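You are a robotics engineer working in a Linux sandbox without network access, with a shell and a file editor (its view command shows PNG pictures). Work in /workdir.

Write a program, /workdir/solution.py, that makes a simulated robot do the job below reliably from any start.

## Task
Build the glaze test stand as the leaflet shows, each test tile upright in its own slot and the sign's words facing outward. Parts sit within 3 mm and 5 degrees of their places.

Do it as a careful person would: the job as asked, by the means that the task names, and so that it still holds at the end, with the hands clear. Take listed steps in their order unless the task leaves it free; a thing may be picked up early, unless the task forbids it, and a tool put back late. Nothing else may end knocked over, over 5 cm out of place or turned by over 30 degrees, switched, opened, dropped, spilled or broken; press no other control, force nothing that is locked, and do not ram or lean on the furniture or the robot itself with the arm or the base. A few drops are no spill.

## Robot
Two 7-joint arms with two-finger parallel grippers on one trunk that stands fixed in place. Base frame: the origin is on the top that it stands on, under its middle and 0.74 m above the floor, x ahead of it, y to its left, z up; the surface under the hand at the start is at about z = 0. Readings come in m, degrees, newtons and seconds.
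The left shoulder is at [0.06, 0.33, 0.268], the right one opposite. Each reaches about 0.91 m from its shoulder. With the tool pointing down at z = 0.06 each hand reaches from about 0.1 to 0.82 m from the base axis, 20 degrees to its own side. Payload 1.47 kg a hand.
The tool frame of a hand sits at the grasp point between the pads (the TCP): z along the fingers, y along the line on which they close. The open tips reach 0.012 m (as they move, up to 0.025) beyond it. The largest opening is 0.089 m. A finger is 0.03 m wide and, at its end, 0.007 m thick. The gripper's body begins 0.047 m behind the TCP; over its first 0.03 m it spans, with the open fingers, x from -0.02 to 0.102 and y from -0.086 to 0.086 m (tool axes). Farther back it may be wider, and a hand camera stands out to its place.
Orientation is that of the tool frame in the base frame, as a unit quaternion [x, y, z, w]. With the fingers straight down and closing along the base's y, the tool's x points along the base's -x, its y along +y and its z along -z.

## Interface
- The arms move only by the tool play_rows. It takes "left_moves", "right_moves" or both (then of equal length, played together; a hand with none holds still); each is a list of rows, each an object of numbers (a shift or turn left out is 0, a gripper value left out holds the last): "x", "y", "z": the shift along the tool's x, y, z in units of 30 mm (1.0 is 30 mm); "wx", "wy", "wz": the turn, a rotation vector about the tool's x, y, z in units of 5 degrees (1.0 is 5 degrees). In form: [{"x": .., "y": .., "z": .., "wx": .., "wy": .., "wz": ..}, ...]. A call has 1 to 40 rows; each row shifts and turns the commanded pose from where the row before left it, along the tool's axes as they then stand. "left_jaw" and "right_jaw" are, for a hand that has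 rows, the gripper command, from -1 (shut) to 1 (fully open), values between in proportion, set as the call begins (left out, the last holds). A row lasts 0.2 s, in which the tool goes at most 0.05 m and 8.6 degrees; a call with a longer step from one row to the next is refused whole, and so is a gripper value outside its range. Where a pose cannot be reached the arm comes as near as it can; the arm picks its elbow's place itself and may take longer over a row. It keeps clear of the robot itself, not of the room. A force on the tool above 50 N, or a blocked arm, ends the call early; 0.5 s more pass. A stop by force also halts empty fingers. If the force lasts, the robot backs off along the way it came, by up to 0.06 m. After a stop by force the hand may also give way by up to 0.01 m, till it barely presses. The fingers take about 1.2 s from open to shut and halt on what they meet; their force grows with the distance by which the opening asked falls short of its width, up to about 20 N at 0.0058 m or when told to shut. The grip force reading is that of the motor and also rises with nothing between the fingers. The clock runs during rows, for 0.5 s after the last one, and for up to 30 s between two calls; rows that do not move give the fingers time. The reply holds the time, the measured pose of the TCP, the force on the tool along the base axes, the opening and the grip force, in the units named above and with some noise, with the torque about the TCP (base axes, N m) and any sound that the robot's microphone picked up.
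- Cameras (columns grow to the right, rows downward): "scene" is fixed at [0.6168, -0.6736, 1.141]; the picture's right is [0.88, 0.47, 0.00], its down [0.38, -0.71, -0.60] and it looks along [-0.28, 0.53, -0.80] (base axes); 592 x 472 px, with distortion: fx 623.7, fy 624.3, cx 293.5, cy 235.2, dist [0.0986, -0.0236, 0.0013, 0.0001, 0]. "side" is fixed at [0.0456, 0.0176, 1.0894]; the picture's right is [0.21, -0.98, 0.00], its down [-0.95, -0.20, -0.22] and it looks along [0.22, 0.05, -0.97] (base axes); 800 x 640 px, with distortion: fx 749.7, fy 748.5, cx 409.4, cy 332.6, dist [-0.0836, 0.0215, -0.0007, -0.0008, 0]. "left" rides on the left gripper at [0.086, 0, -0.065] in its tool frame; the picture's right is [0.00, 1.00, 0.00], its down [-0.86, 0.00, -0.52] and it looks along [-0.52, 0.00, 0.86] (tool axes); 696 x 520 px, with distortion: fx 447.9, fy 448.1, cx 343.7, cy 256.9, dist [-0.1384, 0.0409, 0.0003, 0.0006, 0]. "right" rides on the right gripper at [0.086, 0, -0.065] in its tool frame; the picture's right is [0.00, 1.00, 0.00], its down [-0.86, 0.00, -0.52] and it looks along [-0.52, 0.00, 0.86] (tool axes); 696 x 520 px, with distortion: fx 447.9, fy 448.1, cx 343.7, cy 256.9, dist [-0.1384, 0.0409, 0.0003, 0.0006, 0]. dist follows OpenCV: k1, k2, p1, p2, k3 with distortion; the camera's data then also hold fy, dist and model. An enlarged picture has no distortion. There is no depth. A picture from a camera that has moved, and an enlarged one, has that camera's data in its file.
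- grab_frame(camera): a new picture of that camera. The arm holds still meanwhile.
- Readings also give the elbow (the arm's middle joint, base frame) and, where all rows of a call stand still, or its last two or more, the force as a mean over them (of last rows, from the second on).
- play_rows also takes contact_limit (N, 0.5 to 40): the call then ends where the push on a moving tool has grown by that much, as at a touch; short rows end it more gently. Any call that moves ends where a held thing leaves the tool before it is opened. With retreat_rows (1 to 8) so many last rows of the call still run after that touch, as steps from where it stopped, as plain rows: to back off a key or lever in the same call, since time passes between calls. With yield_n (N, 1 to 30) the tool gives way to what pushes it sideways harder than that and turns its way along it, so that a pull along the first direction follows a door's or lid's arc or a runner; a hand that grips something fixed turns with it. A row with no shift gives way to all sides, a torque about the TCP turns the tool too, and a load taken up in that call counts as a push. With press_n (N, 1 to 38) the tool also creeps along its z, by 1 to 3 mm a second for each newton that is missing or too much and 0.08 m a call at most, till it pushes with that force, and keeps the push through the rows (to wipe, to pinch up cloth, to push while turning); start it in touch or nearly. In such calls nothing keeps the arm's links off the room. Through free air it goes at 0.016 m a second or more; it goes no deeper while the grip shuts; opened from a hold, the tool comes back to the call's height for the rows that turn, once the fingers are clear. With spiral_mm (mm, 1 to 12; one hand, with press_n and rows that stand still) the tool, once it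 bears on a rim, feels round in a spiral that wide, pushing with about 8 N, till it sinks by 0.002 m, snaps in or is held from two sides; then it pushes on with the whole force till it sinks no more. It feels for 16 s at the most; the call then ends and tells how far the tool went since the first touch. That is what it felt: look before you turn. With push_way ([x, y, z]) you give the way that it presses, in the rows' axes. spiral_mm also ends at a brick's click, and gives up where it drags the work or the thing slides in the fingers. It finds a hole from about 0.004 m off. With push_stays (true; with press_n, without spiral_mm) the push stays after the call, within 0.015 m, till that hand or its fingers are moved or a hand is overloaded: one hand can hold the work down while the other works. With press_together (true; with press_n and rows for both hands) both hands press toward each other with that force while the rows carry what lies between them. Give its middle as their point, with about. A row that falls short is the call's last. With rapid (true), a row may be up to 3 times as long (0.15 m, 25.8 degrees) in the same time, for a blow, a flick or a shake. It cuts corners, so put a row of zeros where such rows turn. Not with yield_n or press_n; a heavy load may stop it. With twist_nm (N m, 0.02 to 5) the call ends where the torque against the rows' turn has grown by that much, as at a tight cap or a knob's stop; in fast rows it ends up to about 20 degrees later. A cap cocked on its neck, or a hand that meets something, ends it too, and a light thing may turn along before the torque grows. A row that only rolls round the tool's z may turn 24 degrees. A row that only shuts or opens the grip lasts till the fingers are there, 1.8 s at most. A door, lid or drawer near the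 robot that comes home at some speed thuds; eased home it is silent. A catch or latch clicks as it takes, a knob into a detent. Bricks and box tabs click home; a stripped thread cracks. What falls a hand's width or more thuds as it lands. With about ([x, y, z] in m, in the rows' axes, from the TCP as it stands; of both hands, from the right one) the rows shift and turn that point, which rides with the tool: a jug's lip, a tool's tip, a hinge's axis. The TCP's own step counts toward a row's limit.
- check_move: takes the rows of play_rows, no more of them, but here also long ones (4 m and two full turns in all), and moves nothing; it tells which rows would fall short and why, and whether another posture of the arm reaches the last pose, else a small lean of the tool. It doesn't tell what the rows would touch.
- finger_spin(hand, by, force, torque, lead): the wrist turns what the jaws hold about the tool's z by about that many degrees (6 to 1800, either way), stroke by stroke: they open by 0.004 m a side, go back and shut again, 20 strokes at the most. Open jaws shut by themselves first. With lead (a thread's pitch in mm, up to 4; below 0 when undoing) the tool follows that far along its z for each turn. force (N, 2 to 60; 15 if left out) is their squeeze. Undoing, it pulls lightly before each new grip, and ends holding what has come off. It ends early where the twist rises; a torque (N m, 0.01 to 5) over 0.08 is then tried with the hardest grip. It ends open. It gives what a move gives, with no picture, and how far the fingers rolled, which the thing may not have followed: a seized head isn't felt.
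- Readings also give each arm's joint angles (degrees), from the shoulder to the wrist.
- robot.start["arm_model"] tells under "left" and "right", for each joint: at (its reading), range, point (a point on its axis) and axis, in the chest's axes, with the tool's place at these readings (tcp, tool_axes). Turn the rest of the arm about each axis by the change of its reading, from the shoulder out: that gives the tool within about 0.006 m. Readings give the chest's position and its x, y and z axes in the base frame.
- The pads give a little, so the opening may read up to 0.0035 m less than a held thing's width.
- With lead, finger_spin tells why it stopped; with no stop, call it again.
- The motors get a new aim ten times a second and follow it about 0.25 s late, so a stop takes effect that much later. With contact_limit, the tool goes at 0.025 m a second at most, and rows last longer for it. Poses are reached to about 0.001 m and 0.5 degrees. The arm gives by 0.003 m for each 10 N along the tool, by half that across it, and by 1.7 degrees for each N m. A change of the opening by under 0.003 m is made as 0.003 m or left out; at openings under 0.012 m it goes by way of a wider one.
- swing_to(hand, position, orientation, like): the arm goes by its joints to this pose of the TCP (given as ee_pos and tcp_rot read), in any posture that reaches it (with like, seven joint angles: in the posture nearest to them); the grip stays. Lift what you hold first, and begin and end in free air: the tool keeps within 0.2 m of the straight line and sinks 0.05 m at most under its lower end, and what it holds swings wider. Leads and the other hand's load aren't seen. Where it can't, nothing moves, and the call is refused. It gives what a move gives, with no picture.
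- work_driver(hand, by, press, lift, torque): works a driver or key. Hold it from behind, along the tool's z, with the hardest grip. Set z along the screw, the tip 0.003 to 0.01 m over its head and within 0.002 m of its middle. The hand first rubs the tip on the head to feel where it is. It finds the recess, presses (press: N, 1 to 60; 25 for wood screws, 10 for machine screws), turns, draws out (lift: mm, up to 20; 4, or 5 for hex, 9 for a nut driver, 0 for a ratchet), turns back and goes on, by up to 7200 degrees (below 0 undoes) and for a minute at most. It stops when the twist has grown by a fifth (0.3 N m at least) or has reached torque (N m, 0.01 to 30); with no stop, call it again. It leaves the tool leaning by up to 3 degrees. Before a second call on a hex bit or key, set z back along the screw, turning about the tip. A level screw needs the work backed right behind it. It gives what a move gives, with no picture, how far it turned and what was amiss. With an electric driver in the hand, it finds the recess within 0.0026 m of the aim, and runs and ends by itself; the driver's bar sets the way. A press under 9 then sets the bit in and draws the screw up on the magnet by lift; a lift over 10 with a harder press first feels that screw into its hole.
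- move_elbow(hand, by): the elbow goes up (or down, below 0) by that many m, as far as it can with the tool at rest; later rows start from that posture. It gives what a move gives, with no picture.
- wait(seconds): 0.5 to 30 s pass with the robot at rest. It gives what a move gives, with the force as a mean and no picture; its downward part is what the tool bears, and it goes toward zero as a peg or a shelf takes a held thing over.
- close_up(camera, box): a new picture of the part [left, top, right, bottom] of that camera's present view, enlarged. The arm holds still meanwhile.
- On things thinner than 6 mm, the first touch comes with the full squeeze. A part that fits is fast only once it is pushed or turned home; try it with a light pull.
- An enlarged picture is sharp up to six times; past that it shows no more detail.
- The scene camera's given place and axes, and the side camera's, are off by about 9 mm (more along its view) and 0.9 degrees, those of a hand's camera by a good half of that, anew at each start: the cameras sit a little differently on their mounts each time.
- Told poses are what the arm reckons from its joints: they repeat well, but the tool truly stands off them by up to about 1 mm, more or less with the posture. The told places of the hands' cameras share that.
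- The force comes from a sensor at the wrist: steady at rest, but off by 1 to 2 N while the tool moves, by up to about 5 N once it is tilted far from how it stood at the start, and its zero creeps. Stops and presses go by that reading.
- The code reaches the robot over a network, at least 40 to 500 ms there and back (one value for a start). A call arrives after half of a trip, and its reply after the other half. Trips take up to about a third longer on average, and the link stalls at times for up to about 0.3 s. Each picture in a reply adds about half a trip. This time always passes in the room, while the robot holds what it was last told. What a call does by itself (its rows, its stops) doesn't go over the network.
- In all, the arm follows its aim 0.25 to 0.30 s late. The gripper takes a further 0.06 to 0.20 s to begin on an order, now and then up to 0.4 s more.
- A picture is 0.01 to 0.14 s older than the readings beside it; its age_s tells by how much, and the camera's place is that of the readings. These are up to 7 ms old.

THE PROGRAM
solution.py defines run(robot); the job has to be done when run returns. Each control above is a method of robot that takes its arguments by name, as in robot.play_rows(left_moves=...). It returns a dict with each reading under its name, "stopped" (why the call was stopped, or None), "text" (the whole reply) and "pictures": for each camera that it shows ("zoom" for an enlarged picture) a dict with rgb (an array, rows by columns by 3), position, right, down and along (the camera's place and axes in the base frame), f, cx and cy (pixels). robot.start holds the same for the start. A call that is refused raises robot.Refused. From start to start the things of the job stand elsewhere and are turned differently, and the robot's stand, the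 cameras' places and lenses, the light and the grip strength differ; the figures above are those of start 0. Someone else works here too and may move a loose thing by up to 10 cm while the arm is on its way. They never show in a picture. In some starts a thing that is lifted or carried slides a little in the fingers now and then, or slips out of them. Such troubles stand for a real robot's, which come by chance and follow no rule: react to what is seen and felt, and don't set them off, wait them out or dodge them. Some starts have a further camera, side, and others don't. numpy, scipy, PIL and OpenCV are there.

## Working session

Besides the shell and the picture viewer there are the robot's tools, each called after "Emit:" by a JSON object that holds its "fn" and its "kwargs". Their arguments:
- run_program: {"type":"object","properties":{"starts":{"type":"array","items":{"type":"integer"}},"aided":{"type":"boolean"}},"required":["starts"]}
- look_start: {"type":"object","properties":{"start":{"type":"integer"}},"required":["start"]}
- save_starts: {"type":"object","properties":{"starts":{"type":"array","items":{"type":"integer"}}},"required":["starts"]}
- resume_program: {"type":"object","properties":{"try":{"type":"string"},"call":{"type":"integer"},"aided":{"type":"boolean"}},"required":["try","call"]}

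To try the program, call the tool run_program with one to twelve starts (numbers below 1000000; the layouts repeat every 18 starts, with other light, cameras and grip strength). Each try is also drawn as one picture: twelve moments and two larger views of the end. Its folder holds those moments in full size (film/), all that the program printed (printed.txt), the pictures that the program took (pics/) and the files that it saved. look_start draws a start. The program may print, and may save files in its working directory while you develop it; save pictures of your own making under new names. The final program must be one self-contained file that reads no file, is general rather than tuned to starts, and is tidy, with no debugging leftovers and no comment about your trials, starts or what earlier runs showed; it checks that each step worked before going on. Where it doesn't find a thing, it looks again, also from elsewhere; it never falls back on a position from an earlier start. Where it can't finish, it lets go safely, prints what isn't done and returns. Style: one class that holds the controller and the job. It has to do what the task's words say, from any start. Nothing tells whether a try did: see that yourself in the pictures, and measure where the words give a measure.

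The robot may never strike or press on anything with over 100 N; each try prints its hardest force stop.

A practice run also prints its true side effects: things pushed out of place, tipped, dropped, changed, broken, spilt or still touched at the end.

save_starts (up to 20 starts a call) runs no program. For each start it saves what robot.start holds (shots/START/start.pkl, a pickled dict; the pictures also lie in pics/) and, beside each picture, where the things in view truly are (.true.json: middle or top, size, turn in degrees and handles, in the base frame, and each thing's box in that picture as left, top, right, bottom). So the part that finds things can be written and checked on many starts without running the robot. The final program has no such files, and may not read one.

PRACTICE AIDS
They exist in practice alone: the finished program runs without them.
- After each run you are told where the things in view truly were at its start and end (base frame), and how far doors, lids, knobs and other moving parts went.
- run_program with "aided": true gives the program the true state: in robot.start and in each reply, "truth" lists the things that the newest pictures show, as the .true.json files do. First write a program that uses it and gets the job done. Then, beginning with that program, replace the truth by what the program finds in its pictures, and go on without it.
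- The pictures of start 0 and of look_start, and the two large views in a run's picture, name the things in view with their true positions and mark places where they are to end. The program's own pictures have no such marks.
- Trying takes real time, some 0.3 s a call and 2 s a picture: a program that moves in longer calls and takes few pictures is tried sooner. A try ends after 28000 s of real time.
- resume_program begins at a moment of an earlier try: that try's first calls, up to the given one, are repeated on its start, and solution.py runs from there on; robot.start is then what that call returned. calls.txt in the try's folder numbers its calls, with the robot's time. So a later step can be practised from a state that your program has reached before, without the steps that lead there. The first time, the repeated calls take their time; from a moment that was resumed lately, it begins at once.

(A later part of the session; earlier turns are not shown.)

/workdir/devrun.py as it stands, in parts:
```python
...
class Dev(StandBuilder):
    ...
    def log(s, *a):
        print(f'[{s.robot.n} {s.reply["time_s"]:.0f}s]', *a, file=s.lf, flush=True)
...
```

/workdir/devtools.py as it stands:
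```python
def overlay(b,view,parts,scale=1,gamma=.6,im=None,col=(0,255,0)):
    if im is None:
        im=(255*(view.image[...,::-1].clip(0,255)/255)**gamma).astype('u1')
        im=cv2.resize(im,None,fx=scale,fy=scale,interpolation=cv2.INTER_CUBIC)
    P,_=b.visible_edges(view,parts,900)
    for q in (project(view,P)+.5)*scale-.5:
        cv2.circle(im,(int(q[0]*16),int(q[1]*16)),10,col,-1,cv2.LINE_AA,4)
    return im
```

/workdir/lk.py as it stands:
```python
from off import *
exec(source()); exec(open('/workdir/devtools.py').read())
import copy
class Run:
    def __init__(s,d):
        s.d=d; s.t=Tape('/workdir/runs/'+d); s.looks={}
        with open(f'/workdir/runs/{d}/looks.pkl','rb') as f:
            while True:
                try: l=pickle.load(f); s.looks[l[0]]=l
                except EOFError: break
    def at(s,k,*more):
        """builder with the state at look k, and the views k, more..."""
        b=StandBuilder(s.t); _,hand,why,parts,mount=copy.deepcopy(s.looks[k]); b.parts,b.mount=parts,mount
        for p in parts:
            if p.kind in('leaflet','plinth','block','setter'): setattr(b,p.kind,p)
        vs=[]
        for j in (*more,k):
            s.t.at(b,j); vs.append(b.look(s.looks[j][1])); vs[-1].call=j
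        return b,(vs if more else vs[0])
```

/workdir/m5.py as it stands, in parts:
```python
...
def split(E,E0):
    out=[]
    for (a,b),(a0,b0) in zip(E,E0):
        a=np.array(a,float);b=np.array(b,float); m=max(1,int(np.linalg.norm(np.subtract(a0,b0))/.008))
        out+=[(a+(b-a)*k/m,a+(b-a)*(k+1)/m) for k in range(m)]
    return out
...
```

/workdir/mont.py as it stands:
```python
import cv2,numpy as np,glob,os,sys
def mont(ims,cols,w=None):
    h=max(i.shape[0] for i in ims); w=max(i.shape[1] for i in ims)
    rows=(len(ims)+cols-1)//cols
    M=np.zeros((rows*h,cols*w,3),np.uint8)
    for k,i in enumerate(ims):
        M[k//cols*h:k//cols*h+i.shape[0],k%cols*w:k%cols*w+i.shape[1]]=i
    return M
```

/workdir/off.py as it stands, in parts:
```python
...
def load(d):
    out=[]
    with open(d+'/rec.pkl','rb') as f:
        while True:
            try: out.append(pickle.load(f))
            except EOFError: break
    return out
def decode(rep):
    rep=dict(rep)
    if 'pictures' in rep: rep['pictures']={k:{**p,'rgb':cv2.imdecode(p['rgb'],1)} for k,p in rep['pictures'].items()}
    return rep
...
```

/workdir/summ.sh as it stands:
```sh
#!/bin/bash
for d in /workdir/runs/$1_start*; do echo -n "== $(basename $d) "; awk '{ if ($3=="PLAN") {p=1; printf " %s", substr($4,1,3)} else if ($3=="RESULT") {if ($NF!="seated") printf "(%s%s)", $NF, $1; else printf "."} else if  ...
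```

Emit:
{"fn": "run_program", "kwargs": {"starts": [108,110,111,112,114,116,118,119,121,123,124,125]}}

```text
start 108: the program ran to its end; ended at 1797 s after 622 calls; force stops 0; side effects: none; picture: runs/020_start108/film.png
truly, at the start (base frame, m): stepped side middle [0.338, 0.257, 0.057], turned -98.0 degrees; stepped side middle [0.33, 0.201, 0.057], turned -98.0 degrees; title sign middle [0.249, 0.241, 0.024], turned -98.0 degrees; slotted rail middle [0.277, 0.343, 0.009], turned -6.0 degrees; red test tile middle [0.386, -0.23, 0.034], turned -65.0 degrees; orange test tile middle [0.408, -0.155, 0.034], turned -65.0 degrees; yellow test tile middle [0.338, -0.252, 0.034], turned -65.0 degrees; slotted rail middle [0.33, 0.4, 0.009], turned 0.0 degrees; green test tile middle [0.363, -0.304, 0.034], turned -65.0 degrees; white test tile middle [0.457, -0.26, 0.034], turned -65.0 degrees; blue test tile middle [0.361, -0.177, 0.034], turned -65.0 degrees; slotted rail middle [0.217, 0.502, 0.009], turned -28.0 degrees; purple test tile middle [0.433, -0.208, 0.034], turned -65.0 degrees; pink test tile middle [0.41, -0.282, 0.034], turned -65.0 degrees; black test tile middle [0.314, -0.199, 0.034], turned -65.0 degrees; tile setter middle [0.386, -0.23, 0.008], turned -65.0 degrees
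truly, at the end (base frame, m): stepped side middle [0.332, 0.12, 0.058], turned -90.0 degrees; stepped side middle [0.333, -0.08, 0.058], turned -90.0 degrees; title sign middle [0.252, 0.02, 0.025], turned -90.0 degrees; slotted rail middle [0.292, 0.02, 0.042], turned -90.0 degrees; red test tile middle [0.291, 0.078, 0.067], turned 90.0 degrees; orange test tile middle [0.291, 0.02, 0.067], turned 90.0 degrees; yellow test tile middle [0.292, -0.038, 0.067], turned 90.0 degrees; slotted rail middle [0.373, 0.021, 0.102], turned -90.0 degrees; green test tile middle [0.421, -0.091, 0.004], turned 2.0 degrees; white test tile middle [0.332, 0.019, 0.097], turned -90.0 degrees; blue test tile middle [0.333, -0.039, 0.097], turned -90.0 degrees; slotted rail middle [0.333, 0.019, 0.072], turned 90.0 degrees; purple test tile middle [0.373, 0.079, 0.127], turned 90.0 degrees; pink test tile middle [0.372, 0.02, 0.127], turned 90.0 degrees; black test tile middle [0.372, -0.037, 0.127], turned 90.0 degrees
Not in place: green tile

start 110: the program ran to its end; ended at 1496 s after 596 calls; force stops 0; side effects: none; picture: runs/020_start110/film.png
truly, at the start (base frame, m): stepped side middle [0.33, 0.328, 0.057], turned -88.0 degrees; stepped side middle [0.332, 0.272, 0.057], turned -88.0 degrees; title sign middle [0.245, 0.296, 0.024], turned -88.0 degrees; slotted rail middle [0.328, 0.4, 0.009], turned -2.0 degrees; red test tile middle [0.219, -0.168, 0.034], turned -83.0 degrees; orange test tile middle [0.264, -0.104, 0.034], turned -83.0 degrees; yellow test tile middle [0.167, -0.174, 0.034], turned -83.0 degrees; slotted rail middle [0.326, 0.454, 0.009], turned -2.0 degrees; green test tile middle [0.174, -0.231, 0.034],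 turned -83.0 degrees; white test tile middle [0.277, -0.219, 0.034], turned -83.0 degrees; blue test tile middle [0.212, -0.11, 0.034], turned -83.0 degrees; slotted rail middle [0.32, 0.526, 0.009], turned 173.0 degrees; purple test tile middle [0.271, -0.162, 0.034], turned -83.0 degrees; pink test tile middle [0.226, -0.225, 0.034], turned -83.0 degrees; black test tile middle [0.161, -0.116, 0.034], turned -83.0 degrees; leaflet middle [0.618, 0.097, 0.133], turned -98.0 degrees
truly, at the end (base frame, m): stepped side middle [0.332, 0.17, 0.058], turned -90.0 degrees; stepped side middle [0.332, -0.03, 0.058], turned -90.0 degrees; title sign middle [0.252, 0.07, 0.025], turned -90.0 degrees; slotted rail middle [0.333, 0.07, 0.072], turned -90.0 degrees; red test tile middle [0.293, 0.128, 0.067], turned 89.0 degrees; orange test tile middle [0.258, -0.105, 0.033], turned -83.0 degrees; yellow test tile middle [0.292, 0.013, 0.067], turned 90.0 degrees; slotted rail middle [0.373, 0.071, 0.102], turned -90.0 degrees; green test tile middle [0.334, 0.128, 0.097], turned 90.0 degrees; white test tile middle [0.333, 0.07, 0.097], turned 90.0 degrees; blue test tile middle [0.333, 0.012, 0.097], turned -90.0 degrees; slotted rail middle [0.292, 0.07, 0.042], turned -90.0 degrees; purple test tile middle [0.373, 0.129, 0.127], turned 90.0 degrees; pink test tile middle [0.374, 0.071, 0.127], turned 90.0 degrees; black test tile middle [0.373, 0.013, 0.127], turned 90.0 degrees
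Not in place: orange tile

start 111: the program ran to its end; ended at 1249 s after 487 calls; force stops 0; side effects: none; picture: runs/020_start111/film.png
truly, at the start (base frame, m): stepped side middle [0.338, 0.162, 0.057], turned -72.0 degrees; stepped side middle [0.355, 0.108, 0.057], turned -72.0 degrees; title sign middle [0.264, 0.109, 0.024], turned -72.0 degrees; slotted rail middle [0.39, 0.416, 0.009], turned -157.0 degrees; red test tile middle [0.24, -0.406, 0.034], turned -63.0 degrees; orange test tile middle [0.261, -0.331, 0.034], turned -63.0 degrees; yellow test tile middle [0.194, -0.43, 0.034], turned -63.0 degrees; slotted rail middle [0.203, 0.259, 0.009], turned 0.0 degrees; green test tile middle [0.22, -0.481, 0.034], turned -63.0 degrees; white test tile middle [0.313, -0.435, 0.034], turned -63.0 degrees; blue test tile middle [0.214, -0.354, 0.034], turned -63.0 degrees; slotted rail middle [0.318, 0.314, 0.009], turned -3.0 degrees; purple test tile middle [0.287, -0.383, 0.034], turned -63.0 degrees; pink test tile middle [0.266, -0.458, 0.034], turned -63.0 degrees; black test tile middle [0.168, -0.378, 0.034], turned -63.0 degrees; leaflet middle [0.554, -0.252, 0.133], turned -90.0 degrees
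truly, at the end (base frame, m): stepped side middle [0.332, -0.03, 0.058], turned -90.0 degrees; stepped side middle [0.333, -0.23, 0.058], turned -90.0 degrees; title sign middle [0.263, 0.033, 0.05], turned 100.0 degrees; slotted rail middle [0.372, -0.13, 0.102], turned 90.0 degrees; red test tile middle [0.293, -0.072, 0.067], turned 90.0 degrees; orange test tile middle [0.293, -0.13, 0.067], turned 90.0 degrees; yellow test tile middle [0.293, -0.187, 0.067], turned 90.0 degrees; slotted rail middle [0.333, -0.13, 0.072], turned 90.0 degrees; green test tile middle [0.332, -0.072, 0.097], turned 91.0 degrees; white test tile middle [0.333, -0.13, 0.097], turned 91.0 degrees; blue test tile middle [0.333, -0.188, 0.097], turned -89.0 degrees; slotted rail middle [0.293, -0.13, 0.042], turned -90.0 degrees; purple test tile middle [0.373, -0.072, 0.127], turned -90.0 degrees; pink test tile middle [0.372, -0.13, 0.127], turned -90.0 degrees; black test tile middle [0.372, -0.187, 0.127], turned -90.0 degrees
Not in place: sign

start 112: the program ran to its end; ended at 1671 s after 621 calls; force stops 0; side effects: none; picture: runs/020_start112/film.png
truly, at the start (base frame, m): stepped side middle [0.385, 0.269, 0.057], turned -111.0 degrees; stepped side middle [0.366, 0.217, 0.057], turned -111.0 degrees; title sign middle [0.295, 0.273, 0.024], turned -111.0 degrees; slotted rail middle [0.181, 0.12, 0.009], turned -85.0 degrees; red test tile middle [0.305, -0.26, 0.034], turned -105.0 degrees; orange test tile middle [0.37, -0.218, 0.034], turned -105.0 degrees; yellow test tile middle [0.254, -0.247, 0.034], turned -105.0 degrees; slotted rail middle [0.403, 0.388, 0.009], turned 13.0 degrees; green test tile middle [0.239, -0.303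, 0.034], turned -105.0 degrees; white test tile middle [0.34, -0.33, 0.034], turned -105.0 degrees; blue test tile middle [0.32, -0.204, 0.034], turned -105.0 degrees; slotted rail middle [0.396, 0.533, 0.009], turned 43.0 degrees; purple test tile middle [0.355, -0.274, 0.034], turned -105.0 degrees; pink test tile middle [0.29, -0.316, 0.034], turned -105.0 degrees; black test tile middle [0.269, -0.191, 0.034], turned -105.0 degrees; tile setter middle [0.305, -0.26, 0.008], turned -105.0 degrees
truly, at the end (base frame, m): stepped side middle [0.332, 0.121, 0.058], turned -90.0 degrees; stepped side middle [0.333, -0.079, 0.058], turned -90.0 degrees; title sign middle [0.252, 0.02, 0.025], turned -90.0 degrees; slotted rail middle [0.293, 0.021, 0.042], turned -90.0 degrees; red test tile middle [0.294, 0.079, 0.067], turned 90.0 degrees; orange test tile middle [0.294, 0.02, 0.067], turned -90.0 degrees; yellow test tile middle [0.293, -0.037, 0.067], turned 90.0 degrees; slotted rail middle [0.333, 0.02, 0.072], turned -90.0 degrees; green test tile middle [0.333, 0.079, 0.097], turned 90.0 degrees; white test tile middle [0.334, 0.02, 0.097], turned 90.0 degrees; blue test tile middle [0.334, -0.038, 0.097], turned -90.0 degrees; slotted rail middle [0.373, 0.021, 0.102], turned -90.0 degrees; purple test tile middle [0.374, 0.079, 0.127], turned -90.0 degrees; pink test tile middle [0.374, 0.021, 0.127], turned 90.0 degrees; black test tile middle [0.373, -0.037, 0.127], turned -90.0 degrees
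The stand is built.

start 114: the program ran to its end; ended at 2094 s after 728 calls; force stops 0; side effects: none; picture: runs/020_start114/film.png
truly, at the start (base frame, m): stepped side middle [0.299, 0.361, 0.057], turned -94.0 degrees; stepped side middle [0.296, 0.306, 0.057], turned -94.0 degrees; title sign middle [0.211, 0.339, 0.024], turned -94.0 degrees; slotted rail middle [0.245, 0.461, 0.009], turned 4.0 degrees; red test tile middle [0.305, -0.127, 0.034], turned -97.0 degrees; orange test tile middle [0.363, -0.075, 0.034], turned -97.0 degrees; yellow test tile middle [0.253, -0.121, 0.034], turned -97.0 degrees; slotted rail middle [0.224, 0.523, 0.009], turned -4.0 degrees; green test tile middle [0.246, -0.178, 0.034], turned -97.0 degrees; white test tile middle [0.35, -0.191, 0.034], turned -97.0 degrees; blue test tile middle [0.312, -0.069, 0.034], turned -97.0 degrees; slotted rail middle [0.429, 0.653, 0.009], turned -41.0 degrees; purple test tile middle [0.357, -0.133, 0.034], turned -97.0 degrees; pink test tile middle [0.298, -0.184, 0.034], turned -97.0 degrees; black test tile middle [0.26, -0.063, 0.034], turned -97.0 degrees; leaflet middle [0.606, 0.074, 0.133], turned -93.0 degrees
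truly, at the end (base frame, m): stepped side middle [0.332, 0.22, 0.058], turned -90.0 degrees; stepped side middle [0.332, 0.02, 0.058], turned -90.0 degrees; title sign middle [0.252, 0.121, 0.025], turned -90.0 degrees; slotted rail middle [0.293, 0.121, 0.042], turned -90.0 degrees; red test tile middle [0.293, 0.179, 0.067], turned -90.0 degrees; orange test tile middle [0.293, 0.121, 0.067], turned -90.0 degrees; yellow test tile middle [0.292, 0.067, 0.07], turned -90.0 degrees; slotted rail middle [0.373, 0.12, 0.102], turned 90.0 degrees; green test tile middle [0.331, 0.179, 0.097], turned 90.0 degrees; white test tile middle [0.331, 0.12, 0.097], turned -90.0 degrees; blue test tile middle [0.331, 0.062, 0.097], turned 90.0 degrees; slotted rail middle [0.331, 0.12, 0.072], turned 90.0 degrees; purple test tile middle [0.372, 0.179, 0.127], turned 90.0 degrees; pink test tile middle [0.373, 0.12, 0.127], turned 90.0 degrees; black test tile middle [0.296, -0.037, 0.02], turned -27.0 degrees
LOST at call 645
Not in place: yellow tile, black tile

start 116: the program ran to its end; ended at 1493 s after 512 calls; force stops 0; side effects: none; picture: runs/020_start116/film.png
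truly, at the start (base frame, m): stepped side middle [0.391, 0.266, 0.057], turned -101.0 degrees; stepped side middle [0.381, 0.212, 0.057], turned -101.0 degrees; title sign middle [0.302, 0.256, 0.024], turned -101.0 degrees; slotted rail middle [0.397, 0.384, 0.009], turned -2.0 degrees; red test tile middle [0.267, -0.261, 0.034], turned -95.0 degrees; orange test tile middle [0.323, -0.208, 0.034], turned -95.0 degrees; yellow test tile middle [0.215, -0.257, 0.034], turned -95.0 degrees; slotted rail middle [0.252, 0.539, 0.009], turned 10.0 degrees; green test tile middle [0.21, -0.315, 0.034], turned -95.0 degrees; white test tile middle [0.314, -0.323, 0.034], turned -95.0 degrees; blue test tile middle [0.272, -0.204, 0.034], turned -95.0 degrees; slotted rail middle [0.292, 0.466, 0.009], turned 4.0 degrees; purple test tile middle [0.319, -0.266, 0.034], turned -95.0 degrees; pink test tile middle [0.262, -0.319, 0.034], turned -95.0 degrees; black test tile middle [0.22, -0.199, 0.034], turned -95.0 degrees; slate plinth middle [0.32, 0.02, 0.009], turned -90.0 degrees
truly, at the end (base frame, m): stepped side middle [0.332, 0.12, 0.058], turned -90.0 degrees; stepped side middle [0.333, -0.08, 0.058], turned -90.0 degrees; title sign middle [0.252, 0.02, 0.025], turned -90.0 degrees; slotted rail middle [0.333, 0.02, 0.072], turned -90.0 degrees; red test tile middle [0.291, 0.078, 0.067], turned 90.0 degrees; orange test tile middle [0.292, 0.02, 0.067], turned 90.0 degrees; yellow test tile middle [0.292, -0.038, 0.067], turned 91.0 degrees; slotted rail middle [0.292, 0.02, 0.042], turned 90.0 degrees; green test tile middle [0.332, 0.078, 0.097], turned 90.0 degrees; white test tile middle [0.333, 0.02, 0.097], turned 90.0 degrees; blue test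 tile middle [0.333, -0.037, 0.097], turned 90.0 degrees; slotted rail middle [0.372, 0.021, 0.102], turned -90.0 degrees; purple test tile middle [0.371, 0.079, 0.127], turned 90.0 degrees; pink test tile middle [0.372, 0.022, 0.127], turned 90.0 degrees; black test tile middle [0.372, -0.036, 0.127], turned 90.0 degrees
The stand is built.

start 118: the program ran to its end; ended at 1154 s after 423 calls; force stops 0; side effects: none; picture: runs/020_start118/film.png
truly, at the start (base frame, m): stepped side middle [0.435, 0.151, 0.057], turned -88.0 degrees; stepped side middle [0.436, 0.095, 0.057], turned -88.0 degrees; title sign middle [0.349, 0.12, 0.024], turned -88.0 degrees; slotted rail middle [0.241, 0.227, 0.009], turned 3.0 degrees; red test tile middle [0.266, -0.322, 0.034], turned -91.0 degrees; orange test tile middle [0.319, -0.266, 0.034], turned -91.0 degrees; yellow test tile middle [0.214, -0.321, 0.034], turned -91.0 degrees; slotted rail middle [0.287, 0.285, 0.009], turned 0.0 degrees; green test tile middle [0.212, -0.379, 0.034], turned -91.0 degrees; white test tile middle [0.316, -0.382, 0.034], turned -91.0 degrees; blue test tile middle [0.267, -0.264, 0.034], turned -91.0 degrees; slotted rail middle [0.298, 0.431, 0.009], turned -58.0 degrees; purple test tile middle [0.318, -0.324, 0.034], turned -91.0 degrees; pink test tile middle [0.264, -0.38, 0.034], turned -91.0 degrees; black test tile middle [0.215, -0.263, 0.034], turned -91.0 degrees; leaflet middle [0.639, -0.084, 0.133], turned -89.0 degrees
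truly, at the end (base frame, m): stepped side middle [0.332, 0.02, 0.058], turned -90.0 degrees; stepped side middle [0.332, -0.18, 0.058], turned -90.0 degrees; title sign middle [0.252, -0.08, 0.025], turned -90.0 degrees; slotted rail middle [0.293, -0.081, 0.042], turned 90.0 degrees; red test tile middle [0.259, -0.322, 0.033], turned -91.0 degrees; orange test tile middle [0.293, -0.081, 0.067], turned 90.0 degrees; yellow test tile middle [0.293, -0.139, 0.067], turned 90.0 degrees; slotted rail middle [0.333, -0.08, 0.072], turned -90.0 degrees; green test tile middle [0.334, -0.022, 0.097], turned 90.0 degrees; white test tile middle [0.334, -0.08, 0.097], turned 90.0 degrees; blue test tile middle [0.269, -0.301, 0.032], turned 13.0 degrees; slotted rail middle [0.372, -0.08, 0.102], turned 90.0 degrees; purple test tile middle [0.372, -0.022, 0.127], turned -90.0 degrees; pink test tile middle [0.372, -0.08, 0.127], turned -90.0 degrees; black test tile middle [0.371, -0.138, 0.127], turned -90.0 degrees
Not in place: red tile, blue tile

start 119: the program ran to its end; ended at 1449 s after 577 calls; force stops 0; side effects: none; picture: runs/020_start119/film.png
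truly, at the start (base frame, m): stepped side middle [0.319, 0.256, 0.057], turned -88.0 degrees; stepped side middle [0.321, 0.2, 0.057], turned -88.0 degrees; title sign middle [0.234, 0.226, 0.024], turned -88.0 degrees; slotted rail middle [0.307, 0.342, 0.009], turned -9.0 degrees; red test tile middle [0.372, -0.257, 0.034], turned -93.0 degrees; orange test tile middle [0.426, -0.202, 0.034], turned -93.0 degrees; yellow test tile middle [0.32, -0.254, 0.034], turned -93.0 degrees; slotted rail middle [0.485, 0.502, 0.009], turned 41.0 degrees; green test tile middle [0.317, -0.312, 0.034], turned -93.0 degrees; white test tile middle [0.421, -0.317, 0.034], turned -93.0 degrees; blue test tile middle [0.375, -0.199, 0.034], turned -93.0 degrees; slotted rail middle [0.205, 0.488, 0.009], turned 29.0 degrees; purple test tile middle [0.423, -0.26, 0.034], turned -93.0 degrees; pink test tile middle [0.369, -0.315, 0.034], turned -93.0 degrees; black test tile middle [0.323, -0.196, 0.034], turned -93.0 degrees; slate plinth middle [0.32, 0.02, 0.009], turned -90.0 degrees
truly, at the end (base frame, m): stepped side middle [0.332, 0.12, 0.058], turned -90.0 degrees; stepped side middle [0.332, -0.08, 0.058], turned -90.0 degrees; title sign middle [0.252, 0.021, 0.025], turned -90.0 degrees; slotted rail middle [0.293, 0.021, 0.042], turned -90.0 degrees; red test tile middle [0.293, 0.078, 0.067], turned 90.0 degrees; orange test tile middle [0.293, 0.021, 0.067], turned 90.0 degrees; yellow test tile middle [0.293, -0.037, 0.067], turned 90.0 degrees; slotted rail middle [0.372, 0.021, 0.102], turned -90.0 degrees; green test tile middle [0.332, 0.078, 0.097], turned 90.0 degrees; white test tile middle [0.333, 0.02, 0.097], turned 90.0 degrees; blue test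 tile middle [0.332, -0.038, 0.097], turned -90.0 degrees; slotted rail middle [0.332, 0.02, 0.072], turned -90.0 degrees; purple test tile middle [0.372, 0.079, 0.127], turned 90.0 degrees; pink test tile middle [0.372, 0.022, 0.127], turned 90.0 degrees; black test tile middle [0.372, -0.037, 0.127], turned -90.0 degrees
The stand is built.

start 121: the program ran to its end; ended at 765 s after 351 calls; force stops 0; side effects: none; picture: runs/020_start121/film.png
truly, at the start (base frame, m): stepped side middle [0.403, 0.257, 0.057], turned -90.0 degrees; stepped side middle [0.403, 0.201, 0.057], turned -90.0 degrees; title sign middle [0.317, 0.229, 0.024], turned -90.0 degrees; slotted rail middle [0.342, 0.353, 0.009], turned -1.0 degrees; red test tile middle [0.32, -0.234, 0.034], turned -115.0 degrees; orange test tile middle [0.392, -0.204, 0.034], turned -115.0 degrees; yellow test tile middle [0.273, -0.212, 0.034], turned -115.0 degrees; slotted rail middle [0.33, 0.4, 0.009], turned 0.0 degrees; green test tile middle [0.248, -0.264, 0.034], turned -115.0 degrees; white test tile middle [0.342, -0.309, 0.034], turned -115.0 degrees; blue test tile middle [0.345, -0.182, 0.034], turned -115.0 degrees; slotted rail middle [0.368, 0.531, 0.009], turned 123.0 degrees; purple test tile middle [0.367, -0.256, 0.034], turned -115.0 degrees; pink test tile middle [0.295, -0.287, 0.034], turned -115.0 degrees; black test tile middle [0.298, -0.159, 0.034], turned -115.0 degrees; leaflet middle [0.6, 0.073, 0.133], turned -93.0 degrees
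truly, at the end (base frame, m): stepped side middle [0.332, 0.12, 0.058], turned -90.0 degrees; stepped side middle [0.333, -0.079, 0.058], turned -90.0 degrees; title sign middle [0.252, 0.02, 0.025], turned -90.0 degrees; slotted rail middle [0.293, 0.02, 0.042], turned -90.0 degrees; red test tile middle [0.294, 0.078, 0.067], turned -91.0 degrees; orange test tile middle [0.294, 0.02, 0.067], turned -90.0 degrees; yellow test tile middle [0.293, -0.038, 0.067], turned -90.0 degrees; slotted rail middle [0.333, 0.02, 0.072], turned -90.0 degrees; green test tile middle [0.332, 0.078, 0.097], turned 90.0 degrees; white test tile middle [0.333, 0.02, 0.097], turned -90.0 degrees; blue test tile middle [0.334, -0.038, 0.097], turned -90.0 degrees; slotted rail middle [0.373, 0.02, 0.102], turned -90.0 degrees; purple test tile middle [0.373, 0.078, 0.127], turned 90.0 degrees; pink test tile middle [0.373, 0.021, 0.127], turned -90.0 degrees; black test tile middle [0.373, -0.037, 0.127], turned 90.0 degrees
The stand is built.

start 123: the program ran to its end; ended at 1517 s after 768 calls; force stops 0; side effects: none; picture: runs/020_start123/film.png
truly, at the start (base frame, m): stepped side middle [0.309, 0.222, 0.057], turned -94.0 degrees; stepped side middle [0.305, 0.166, 0.057], turned -94.0 degrees; title sign middle [0.222, 0.2, 0.024], turned -94.0 degrees; slotted rail middle [0.339, 0.332, 0.009], turned -7.0 degrees; red test tile middle [0.27, -0.322, 0.034], turned -68.0 degrees; orange test tile middle [0.296, -0.249, 0.034], turned -68.0 degrees; yellow test tile middle [0.222, -0.342, 0.034], turned -68.0 degrees; slotted rail middle [0.293, 0.536, 0.009], turned 7.0 degrees; green test tile middle [0.244, -0.396, 0.034], turned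 -68.0 degrees; white test tile middle [0.34, -0.357, 0.034], turned -68.0 degrees; blue test tile middle [0.248, -0.269, 0.034], turned -68.0 degrees; slotted rail middle [0.203, 0.44, 0.009], turned -6.0 degrees; purple test tile middle [0.318, -0.303, 0.034], turned -68.0 degrees; pink test tile middle [0.292, -0.376, 0.034], turned -68.0 degrees; black test tile middle [0.2, -0.288, 0.034], turned -68.0 degrees; leaflet middle [0.549, -0.118, 0.133], turned -86.0 degrees
truly, at the end (base frame, m): stepped side middle [0.282, 0.07, 0.058], turned -90.0 degrees; stepped side middle [0.282, -0.13, 0.058], turned -90.0 degrees; title sign middle [0.202, -0.03, 0.025], turned -90.0 degrees; slotted rail middle [0.242, -0.031, 0.042], turned -90.0 degrees; red test tile middle [0.242, 0.027, 0.067], turned -90.0 degrees; orange test tile middle [0.296, -0.25, 0.034], turned -68.0 degrees; yellow test tile middle [0.242, -0.089, 0.067], turned 90.0 degrees; slotted rail middle [0.282, -0.031, 0.072], turned 90.0 degrees; green test tile middle [0.282, 0.027, 0.097], turned 90.0 degrees; white test tile middle [0.242, -0.03, 0.067], turned 90.0 degrees; blue test tile middle [0.283, -0.089, 0.097], turned 90.0 degrees; slotted rail middle [0.322, -0.031, 0.102], turned -90.0 degrees; purple test tile middle [0.322, 0.027, 0.127], turned 89.0 degrees; pink test tile middle [0.322, -0.031, 0.127], turned 90.0 degrees; black test tile middle [0.321, -0.088, 0.127], turned 90.0 degrees
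Not in place: white tile

start 124: the program ran to its end; ended at 1931 s after 620 calls; force stops 0; side effects: none; picture: runs/020_start124/film.png
truly, at the start (base frame, m): stepped side middle [0.278, 0.118, 0.057], turned -86.0 degrees; stepped side middle [0.282, 0.062, 0.057], turned -86.0 degrees; title sign middle [0.194, 0.085, 0.024], turned -86.0 degrees; slotted rail middle [0.331, 0.194, 0.009], turned -3.0 degrees; red test tile middle [0.265, -0.425, 0.034], turned -126.0 degrees; orange test tile middle [0.341, -0.408, 0.034], turned -126.0 degrees; yellow test tile middle [0.223, -0.394, 0.034], turned -126.0 degrees; slotted rail middle [0.383, 0.251, 0.009], turned -1.0 degrees; green test tile middle [0.189, -0.441, 0.034], turned -126.0 degrees; white test tile middle [0.273, -0.502, 0.034], turned -126.0 degrees; blue test tile middle [0.299, -0.377, 0.034], turned -126.0 degrees; slotted rail middle [0.272, 0.352, 0.009], turned 153.0 degrees; purple test tile middle [0.307, -0.455, 0.034], turned -126.0 degrees; pink test tile middle [0.231, -0.472, 0.034], turned -126.0 degrees; black test tile middle [0.256, -0.347, 0.034], turned -126.0 degrees; leaflet middle [0.544, -0.146, 0.133], turned -81.0 degrees
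truly, at the end (base frame, m): stepped side middle [0.332, -0.03, 0.058], turned -90.0 degrees; stepped side middle [0.333, -0.23, 0.058], turned -90.0 degrees; title sign middle [0.252, -0.13, 0.025], turned -90.0 degrees; slotted rail middle [0.293, -0.13, 0.042], turned -90.0 degrees; red test tile middle [0.294, -0.072, 0.067], turned 90.0 degrees; orange test tile middle [0.293, -0.13, 0.067], turned 90.0 degrees; yellow test tile middle [0.294, -0.188, 0.067], turned 90.0 degrees; slotted rail middle [0.373, -0.13, 0.102], turned -90.0 degrees; green test tile middle [0.334, -0.072, 0.097], turned 90.0 degrees; white test tile middle [0.334, -0.129, 0.097], turned 90.0 degrees; blue test tile middle [0.334, -0.187, 0.097], turned 90.0 degrees; slotted rail middle [0.333, -0.13, 0.072], turned 90.0 degrees; purple test tile middle [0.373, -0.071, 0.127], turned 90.0 degrees; pink test tile middle [0.373, -0.13, 0.127], turned 90.0 degrees; black test tile middle [0.373, -0.188, 0.127], turned -90.0 degrees
The stand is built.

start 125: the program ran to its end; ended at 2417 s after 771 calls; force stops 0; side effects: none; picture: runs/020_start125/film.png
truly, at the start (base frame, m): stepped side middle [0.323, 0.175, 0.057], turned -123.0 degrees; stepped side middle [0.292, 0.128, 0.057], turned -123.0 degrees; title sign middle [0.236, 0.199, 0.024], turned -123.0 degrees; slotted rail middle [0.299, 0.46, 0.009], turned -177.0 degrees; red test tile middle [0.265, -0.367, 0.034], turned -120.0 degrees; orange test tile middle [0.339, -0.343, 0.034], turned -120.0 degrees; yellow test tile middle [0.22, -0.342, 0.034], turned -120.0 degrees; slotted rail middle [0.355, 0.299, 0.009], turned -1.0 degrees; green test tile middle [0.191, -0.392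, 0.034], turned -120.0 degrees; white test tile middle [0.282, -0.444, 0.034], turned -120.0 degrees; blue test tile middle [0.294, -0.317, 0.034], turned -120.0 degrees; slotted rail middle [0.402, 0.392, 0.009], turned 175.0 degrees; purple test tile middle [0.31, -0.393, 0.034], turned -120.0 degrees; pink test tile middle [0.236, -0.418, 0.034], turned -120.0 degrees; black test tile middle [0.249, -0.291, 0.034], turned -120.0 degrees; leaflet middle [0.613, -0.156, 0.133], turned -93.0 degrees
truly, at the end (base frame, m): 
LOST at call 498
Not in place: blue tile, sign
```

```bash
cd /workdir; ./summ.sh 020 | sed 's/INJECT/INJ/g; s/\[//g' | cut -c1-700
```

```text
== 020_start108  sid. sid<INJ65>(loose67)<SEAR> sid<SEAR> sid<SEAR> sid<SEAR> sid sid<HAND>. rai. rai<INJ206>(loose208)<SEAR> rai. rai<find rail><find rail> rai. pur. pin. bla. gre<INJ343>(loose345)<SEAR> gre<GAVEUP360> whi<INJ369>(loose371)<SEAR> whi<HAND-NO393><SHOW><HAND>. blu<INJ437>(loose439)<SEAR> blu<HAND-NO464><SHOW><HAND-NO472><SHOW-NO477><SHOW><LAID487><SEAR> blu<HAND>. red. ora. yel. sig. | Not in place: green tile
== 020_start110  sid<INJ45>(loose47)<SEAR> sid. sid<find block><find block> sid. rai. rai. rai<find rail><find rail> rai. pur. pin. bla<INJ231>(loose233)<SEAR> bla<HAND>. gre. whi. blu. red. ora<find setter> ora<find setter> ora<find setter> ora<find setter> ora<find setter> ora<find setter> ora<find setter> ora<find setter> ora<find setter> ora<find setter> ora<find setter> ora<find setter><GAVEUP469> yel. sig<INJ502>(loose504)<SEAR> sig. sig(jam554)<SHOW>. sig. | Not in place: orange tile
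== 020_start111  sid<INJ46>(loose48)<SEAR> sid<HAND>. sid. rai(held127)<SHOW-NO132><SHOW-NO137><SHOW-NO142><SHOW-NO147><SHOW-NO152><LAID157><SEAR> rai. rai(held197)<SHOW>. rai. pur. pin. bla<short287> bla. gre<INJ318>(loose320)<SEAR> gre. whi. blu. red. ora. yel(jam447). sig<INJ468>(loose470)<SEAR> sig<GAVEUP485> | Not in place: sign
== 020_start112  sid<INJ49>(loose51)<SEAR> sid<HAND>(jam107)(held113)<SHOW>(held127)<SHOW>(held141)<SHOW>(held151)<SHOW>(held161)<SHOW>(held169)<LAID174><SEAR> sid(jam204)<SHOW>. sid. rai. rai. rai<INJ291>(loose293)<SEAR> rai<HAND>. pur. pin(jam381). bla. gre<INJ424>(loose426)<SEAR> gre(jam457). whi. blu. red. ora. yel(jam565)(jam573)<SHOW>. sig(held602)<SHOW>. | The stand is built.
== 020_start114  sid<INJ45>(loose47)<SEAR> sid sid<HAND>. sid. rai. rai<INJ153>(loose155)<SEAR> rai. rai. pur. pin. bla<INJ258>(loose260)<SEAR> bla<GAVEUP279> gre. whi. blu. red. ora. yel<INJ391>(loose393)<SEAR> yel<SEAR> yel<short438><short440> yel<SEAR> yel<short468><short470> yel<short479><short481> yel<SEAR> yel<SEAR> yel<SEAR> yel<SEAR> yel<SEAR> yel<SEAR> yel<SEAR><GAVEUP609> sig<INJ621>(loose623)<SEAR> sig<LOST645><SHOW-NO645><SEAR> sig. sig(jam698)<SHOW>(jam713). | Not in place: yellow tile, black tile
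== 020_start116  sid. sid. rai. rai. rai. pur. pin. bla. gre. whi. blu. red. ora<INJ298>(loose300)<SEAR> ora<HAND>. yel<INJ361>(loose363)<SEAR> yel<short381><short383> yel<HAND-NO403><HAND>(loose432)<SEAR> yel<HAND>. sig. | The stand is built.
== 020_start118  sid<INJ46>(loose48)<SEAR> sid. sid. rai. rai. rai<INJ155>(loose157)<SEAR> rai. pur. pin. bla. gre. whi<INJ278>(loose280)<SEAR> whi<HAND>. blu<INJ337>(loose339)<SEAR> blu<GAVEUP351> red<GAVEUP351> ora. yel. sig. | Not in place: red tile, blue tile
== 020_start119  sid<INJ51>(loose53)<SEAR> sid<HAND>. sid. rai. rai. rai. pur. pin. bla. gre. whi<INJ271>(loose273)<SEAR> whi<HAND>. blu. red. ora. yel<INJ390>(loose392)<SEAR> yel<HAND>. sig<INJ455>(loose457)<SEAR> sig<HAND>(held499)<SHOW-NO505><SHOW><HAND><HAND>. sig. | The stand is built.
== 020_start121  sid. sid. rai. rai. rai. pur. pin. bla. gre. whi. blu. red. ora. yel. sig. | The stand is built.
== 020_start123  sid. sid. rai. rai. rai. pur. pin. bla. gre. whi<short226>(held226)<short227>(held227)<short228>(held228)<short229>(held229)<short230>(held230)<short231>(held231)<short232>(held232)<short233>(held233)<short234>(held234)<short235>(held235)<short236>(held236)<short237>(held237)<short238>(held238)<short239>(held239)<short240>(held240)<short241>(held241)<short242>(held242)<short243>(held243)<short244>(held244)<short245>(held245)<short246>(held246)<short247>(held247)<short248>(held248)<short249><short250><short251><short252><short253><short254><short255><short256><short257><short258><short259><short260><short261><short262><short263><short264><short265><short266><short267><short26
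== 020_start124  sid<INJ48>(loose50)<SEAR> sid sid<HAND>. sid. rai. rai<INJ162>(loose164)<short183><SEAR> rai<short186><short187>. rai. pur. pin. bla<INJ285>(loose287)<SEAR> bla<HAND>. gre gre gre gre. whi. blu. red. ora. yel<find setter> yel<SEAR> yel<SEAR> yel<INJ519>(loose521)<SEAR> yel<HAND><LAID559><SEAR> yel. sig. | The stand is built.
== 020_start125  sid<INJ48>(loose50)<SEAR> sid sid<HAND>. sid. rai<find rail><find rail> rai. rai. rai. pur<INJ208>(loose210)<SEAR> pur<HAND>. pin. bla<INJ284>(loose286)<SEAR> bla<HAND>. gre. whi. blu<INJ390><SEAR> blu<SEAR> blu<SEAR> blu<short442><short444> blu<SEAR> blu<SEAR> blu<SEAR> blu<LOST498><HAND-NO498><SEAR> blu<GAVEUP515> red<INJ524>(loose526)<SEAR> red<HAND>. ora. yel. sig<INJ623>(loose625)<SEAR> sig<HAND>(jam671)<SHOW-NO676><SHOW><HAND-NO683><SHOW><HAND-NO690><SHOW><HAND-NO697><SHOW><HAND-NO704><LAID709><SEAR> sig<HAND-NO738><SHOW><HAND-NO747><SHOW><HAND-NO756><SHOW><LAID768><GAVEUP768> | Not in place: blue tile, sign
```

```bash
cd /workdir && ./L 020_start123 218 228 200; ./summ.sh 020 | grep start123 | sed 's/<short[^>]*>//g; s/(held[^)]*)//g' | cut -c1-400; python3 - <<'E'
from off import *
L=load('runs/020_start123')
for k in (225,226,227): print(k,L[k][0],[l for l in L[k][2]['text'].split('\n') if 'reach' in l or 'right_ee' in l or 'right_joint' in l or 'right_tcp' in l or 'stop' in l])
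E
n=$(grep -n "PLAN orange" runs/020_start110/log.txt | head -1 | cut -d: -f1); tail -n +$n runs/020_start110/log.txt | tr -s ' ' | cut -c1-150 | head -14
```

```text
[218 525s] fit setter 6 0.84 332 [-0.53 -0.12 0. 0. 0. -0.1 ]
[218 525s] fit tile 1 0.86 43 [0.33 0.02 0. 0. 0. 0.11]
[220 527s] fit setter 6 0.73 98 [-0.01 -0.43 0. 0. 0. 0.32]
[220 527s] fit tile 1 0.77 58 [ 0.06 -0.05 0. 0. 0. -0.26]
[222 533s] jaw 0 34.0 [0.1, 0.0, 0.9] [ 57.3 -40. -73.2 162.4 -56.4 47.5 -167.8]
[223 535s] HELD white tile ('place', 'rail', 'right', 34, array([-0.8, 0. , 50.3]), 0, 3.0, 2.3) 0.0s
[224 536s] ELBOW right [ 53.6 -44.6 -66.4 161.7 -52.7 53.9 -169.3] [ 48.7 -38.4 -61.4 162.5 -46.4 48.8 -173.9] [-0.09 -0.04 0.1 -0. 0. 0. ]
[226 540s] STOP right [ -74.89 -276.01 -60.35 -0.45 0.22 -77.41] [0.1, -0.1, 0.3] None [ 126.2 -115.9 -35.2 136.4 -65.5 145.3 -175.2]
[226 540s] RESULT white tile held
[226 540s] HELD white tile ('place', 'rail', 'right', 34, array([-0.8, 0. , 50.3]), 0, 3.0, 2.3) 0.0s
[227 541s] STOP right [ -74.49 -275.21 -62.15 -0.32 0.71 -78.4 ] [0.4, -0.5, 0.1] None [ 126.5 -115.3 -35.3 135.8 -65. 145.3 -175.5]
[227 541s] RESULT white tile held
[227 541s] HELD white tile ('place', 'rail', 'right', 34, array([-0.8, 0. , 50.3]), 0, 3.0, 2.3) 0.0s
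[228 542s] STOP right [ -74.29 -273.51 -62.95 -0.45 0.72 -79.29] [0.3, 0.0, -0.1] None [ 128. -115.7 -34.5 135.6 -64.9 146.3 -175.5]
[228 542s] RESULT white tile held
[228 542s] HELD white tile ('place', 'rail', 'right', 34, array([-0.8, 0. , 50.3]), 0, 3.0, 2.3) 0.0s
== 020_start123  sid. sid. rai. rai. rai. pur. pin. bla. gre. whi<LAID[524><GAVEUP[524> blu blu. red<INJECT[560>(loose[562)<SEAR> red<HAND>. ora<INJECT[617>(loose[619)<SEAR> ora<HAND>. yel yel<INJECT[682>(loose[684)<SEAR> yel. sig<INJECT[725>(loose[727)<SEAR> sig. | Not in place: white tile
225 play_rows ['right_ee_pos: [0.3396, -0.3574, 0.2312]', 'right_tcp_rot: [-0.191, 0.982, 0.0, 0.001]', 'right_joint angles: [58.6, -62.6, -46.6, 146.5, -40.2, 87.2, -167.0]']
226 play_rows ['right_ee_pos: [0.3547, -0.3074, 0.2318]', 'right_tcp_rot: [-0.624, 0.781, 0.003, -0.001]', 'right_joint angles: [126.2, -115.9, -35.2, 136.4, -65.5, 145.3, -175.2]', 'right hand out of reach, approached as far as the arm can: row 8 (row 8: joint 2, 7 at its end (1 is at the shoulder); short by 0.006 m and 8.0 degrees)']
227 play_rows ['right_ee_pos: [0.3543, -0.3066, 0.2336]', 'right_tcp_rot: [-0.631, 0.776, 0.002, -0.005]', 'right_joint angles: [126.5, -115.3, -35.3, 135.8, -65.0, 145.3, -175.5]', 'right hand out of reach, approached as far as the arm can: row 1 (row 1: joint 2, 7 at its end (1 is at the shoulder); short by 0.006 m and 7.0 degrees)']
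[372 926s] PLAN orange tile ('place', 'rail', 'right', 34, array([ 5.06, 0. , 52.94]), 12, 3.0, 2.76) 0.1s
[373 928s] ELBOW right [-84.9 -18. 141.6 105.2 13.1 61.4 21.9] [-84.9 -17.9 141.6 105.2 13.1 61.4 21.9] [ 0.04 0.14 -0. 0. 0. 0. ]
[376 934s] fit setter 3 0.75 315 [ 0.04 -0.83 0. 0. 0. -0.13]
[376 934s] fit tile 1 0.38 39 [-1.55 -1.54 0. 0. 0. -0.03]
[378 937s] fit setter 3 0.30 87 [ 0.37 0.43 0. 0. 0. -0.2 ]
[379 939s] ELBOW right [ -73.8 24.6 115.1 151.4 -19.2 51.1 -127.8] [ -90.6 16.2 132.4 152.1 -6.2 48.6 -137.7] [-0.46 0.05 0.21 -0.16 -0. 0.44]
[381 945s] find setter True [ 219.43 -168.97 0. ] 6.6
[381 945s] PLAN orange tile ('place', 'rail', 'right', 34, array([ 5.06, 0. , 52.94]), 12, 3.0, 2.76) 0.1s
[382 950s] ELBOW right [-123.8 41.9 163.3 123.4 -21. 85.8 41.8] [-135.1 40.2 169.6 123.9 -15.5 83.6 36.1] [-0.15 0. 0.17 0. 0. -0. ]
[384 956s] fit setter 3 0.74 317 [ 0.35 -0.16 0. 0. 0. 0.08]
[384 956s] fit tile 1 0.41 41 [-1.56 -1.63 -0. 0. 0. 0.02]
[386 959s] fit setter 3 0.30 85 [ 0.02 0.32 0. 0. 0. -0.08]
[387 961s] ELBOW right [ -58.1 54.7 101.3 148.4 -48.9 68.3 -103.7] [ -97.6 14.8 139.7 152.3 -3.4 48.5 -140.4] [-0.48 -0.64 0.72 -0.01 0.11 -0. ]
[389 967s] find setter True [ 219.46 -169. 0. ] 6.6
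```

```bash
cd /workdir && for a in "108 343 360" "111 468 485" "114 258 279" "118 337 351"; do set -- $a; echo "== $1"; ./L 020_start$1 $2 $3 150 | grep -v "ELBOW\|fit plinth"; done; python3 - <<'E'
import re,glob,numpy as np,collections
# confirm fit shares
S=collections.defaultdict(list)
from lk import *
for d in sorted(glob.glob('runs/020_start*')):
    looks={}
    with open(d+'/looks.pkl','rb') as f:
        while True:
            try: l=pickle.load(f); looks[l[0]]=l[2]
            except EOFError: break
    last=None
    for m in re.finditer(r'\[(\d+) \d+s\]\s+fit (\w+) (\d+) ([\d.]+) (\d+)',open(d+'/log.txt').read()):
        k=int(m[1])
        if k in looks and looks[k][0]=='confirm':
            close=(k-2 in looks and looks[k-2][0]=='confirm')
            S[m[2],'close' if close else 'far'].append(float(m[4]))
for k,v in sorted(S.items()): print(k,len(v),np.percentile(v,[0,2,5,10,25,50]))
E
```

```text
== 108
[343 1017s] INJECT green tile [ 401.46 -148.28 180.6 ]
[345 1020s] RESULT green tile loose
[353 1052s] sight tile 22 0.45 45 [422.99 -93.85 7.46] [-1. -0.02 0.02]
[360 1084s] sight tile 2 0.55 74 [421.05 -92.06 3.33] [-1. 0. 0.01]
[360 1084s] fit tile 1 0.80 141 [-0. -0.15 -0.34 -0.07 0. 0. ]
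[360 1084s] SEARCH green tile True [421.18 -92.39 4. ] up [-1. 0. 0.] read True 20s
[360 1084s] PLAN green tile None 4.0s
[360 1084s] GAVEUP green tile
[360 1084s] PLAN white tile ('place', 'rail', 'right', 34, array([ 0. , 0. , 50.36]), 0, 3.0, 3.0) 0.0s
== 111
[468 1171s] INJECT sign [272.19 10.72 135.76]
[470 1175s] RESULT sign loose
[477 1195s] sight sign 22 0.46 92 [263.11 34.14 49.15] [-0. 1. 0.01]
[485 1234s] sight sign 4 0.48 163 [263.34 32.78 49.61] [-0. -1. 0.]
[485 1234s] fit sign 1 0.72 339 [ 0.02 -0. -0.03 -0. -0.06 0. ]
[485 1234s] SEARCH sign True [263.35 32.75 50. ] up [-0. -1. 0.] read True 27s
[485 1234s] PLAN sign None 3.8s
[485 1234s] GAVEUP sign
== 114
[258 632s] INJECT black tile [265.61 -58.22 108.1 ]
[260 635s] RESULT black tile loose
[271 671s] sight tile 22 0.44 61 [295.75 -36.84 20.4 ] [ 1. -0.01 0.05]
[279 705s] sight tile 2 0.42 110 [296.11 -37.07 19.99] [1. 0.01 0.04]
[279 705s] fit tile 1 0.62 254 [ 0. -0.04 -0.06 -0.51 -0. -0. ]
[279 705s] SEARCH black tile True [296.27 -37.21 19. ] up [1. 0. 0.] read True 20s
[279 705s] PLAN black tile None 4.8s
[279 705s] GAVEUP black tile
[279 705s] PLAN green tile ('place', 'rail', 'right', 34, array([ 5.06, 0. , 52.94]), 12, 3.0, 2.76) 0.1s
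== 118
[337 916s] INJECT blue tile [ 270.25 -260.58 150.49]
[339 918s] RESULT blue tile loose
[345 933s] sight tile 22 0.44 36 [ 268.63 -300.94 32.32] [-0.39 -0.92 -0.01]
[351 964s] sight tile 2 0.45 87 [ 268.52 -300.99 32.09] [-0.39 -0.92 -0.01]
[351 964s] SEARCH blue tile True [ 268.52 -300.99 32.09] up [-0.39 -0.92 -0.01] read True 18s
[351 964s] PLAN blue tile None 4.5s
[351 964s] GAVEUP blue tile
[351 964s] PLAN red tile None 9.8s
[351 964s] GAVEUP red tile
[351 964s] PLAN orange tile ('place', 'rail', 'left', 34, array([ 5.06, 0. , 52.94]), 12, 3.0, 2.26) 0.4s
('block', 'close') 40 [0.58 0.59 0.63 0.65 0.71 0.78]
('block', 'far') 41 [0.26 0.56 0.67 0.69 0.74 0.79]
('rail', 'close') 87 [0.02 0.16 0.65 0.8  0.84 0.87]
('rail', 'far') 90 [0.87 0.88 0.88 0.89 0.92 0.93]
('setter', 'close') 121 [0.3  0.3  0.31 0.39 0.65 0.72]
('setter', 'far') 123 [0.62 0.67 0.73 0.74 0.76 0.82]
('side', 'close') 55 [0.32 0.34 0.42 0.52 0.71 0.75]
('side', 'far') 58 [0.44 0.44 0.45 0.53 0.72 0.76]
('sign', 'close') 30 [0.56 0.56 0.59 0.64 0.75 0.81]
('sign', 'far') 30 [0.62 0.67 0.71 0.72 0.75 0.81]
('tile', 'close') 172 [0.   0.33 0.4  0.45 0.64 0.74]
('tile', 'far') 202 [0.12 0.36 0.38 0.41 0.56 0.77]
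```

```bash
cd /workdir && cat > multi.py <<'E'
import sys,cv2,glob
from off import *
sc=float(sys.argv[1]); cols=int(sys.argv[2]); ims=[]; C={}
for a in sys.argv[3:]:
    d,k=a.split(':'); d='runs/'+d.replace('_','_start')
    if k[0]=='r':
        C.setdefault(d,None); C[d]=C[d] or load(d); im=decode(C[d][int(k[1:])][2])['pictures']['zoom']['rgb'][...,::-1].copy()
    else:
        fs=sorted(glob.glob(d+'/o*_fit.jpg')); f=min(fs,key=lambda f:abs(int(f.split('/o')[-1].split('_')[0])-int(k))); im=cv2.imread(f); a+='>'+f.split('/o')[-1][:3]
    im=cv2.resize(im,None,fx=sc,fy=sc,interpolation=cv2.INTER_AREA); cv2.putText(im,a,(4,16),0,.5,(0,0,255),2); ims.append(im)
cv2.imwrite('v/a.png',mont(ims,cols))
E
python3 multi.py 0.55 4 020_108:358 020_111:483 020_114:277 020_118:349 020_108:360 020_111:485 020_114:279 020_118:351
```

```text
(no output)
```

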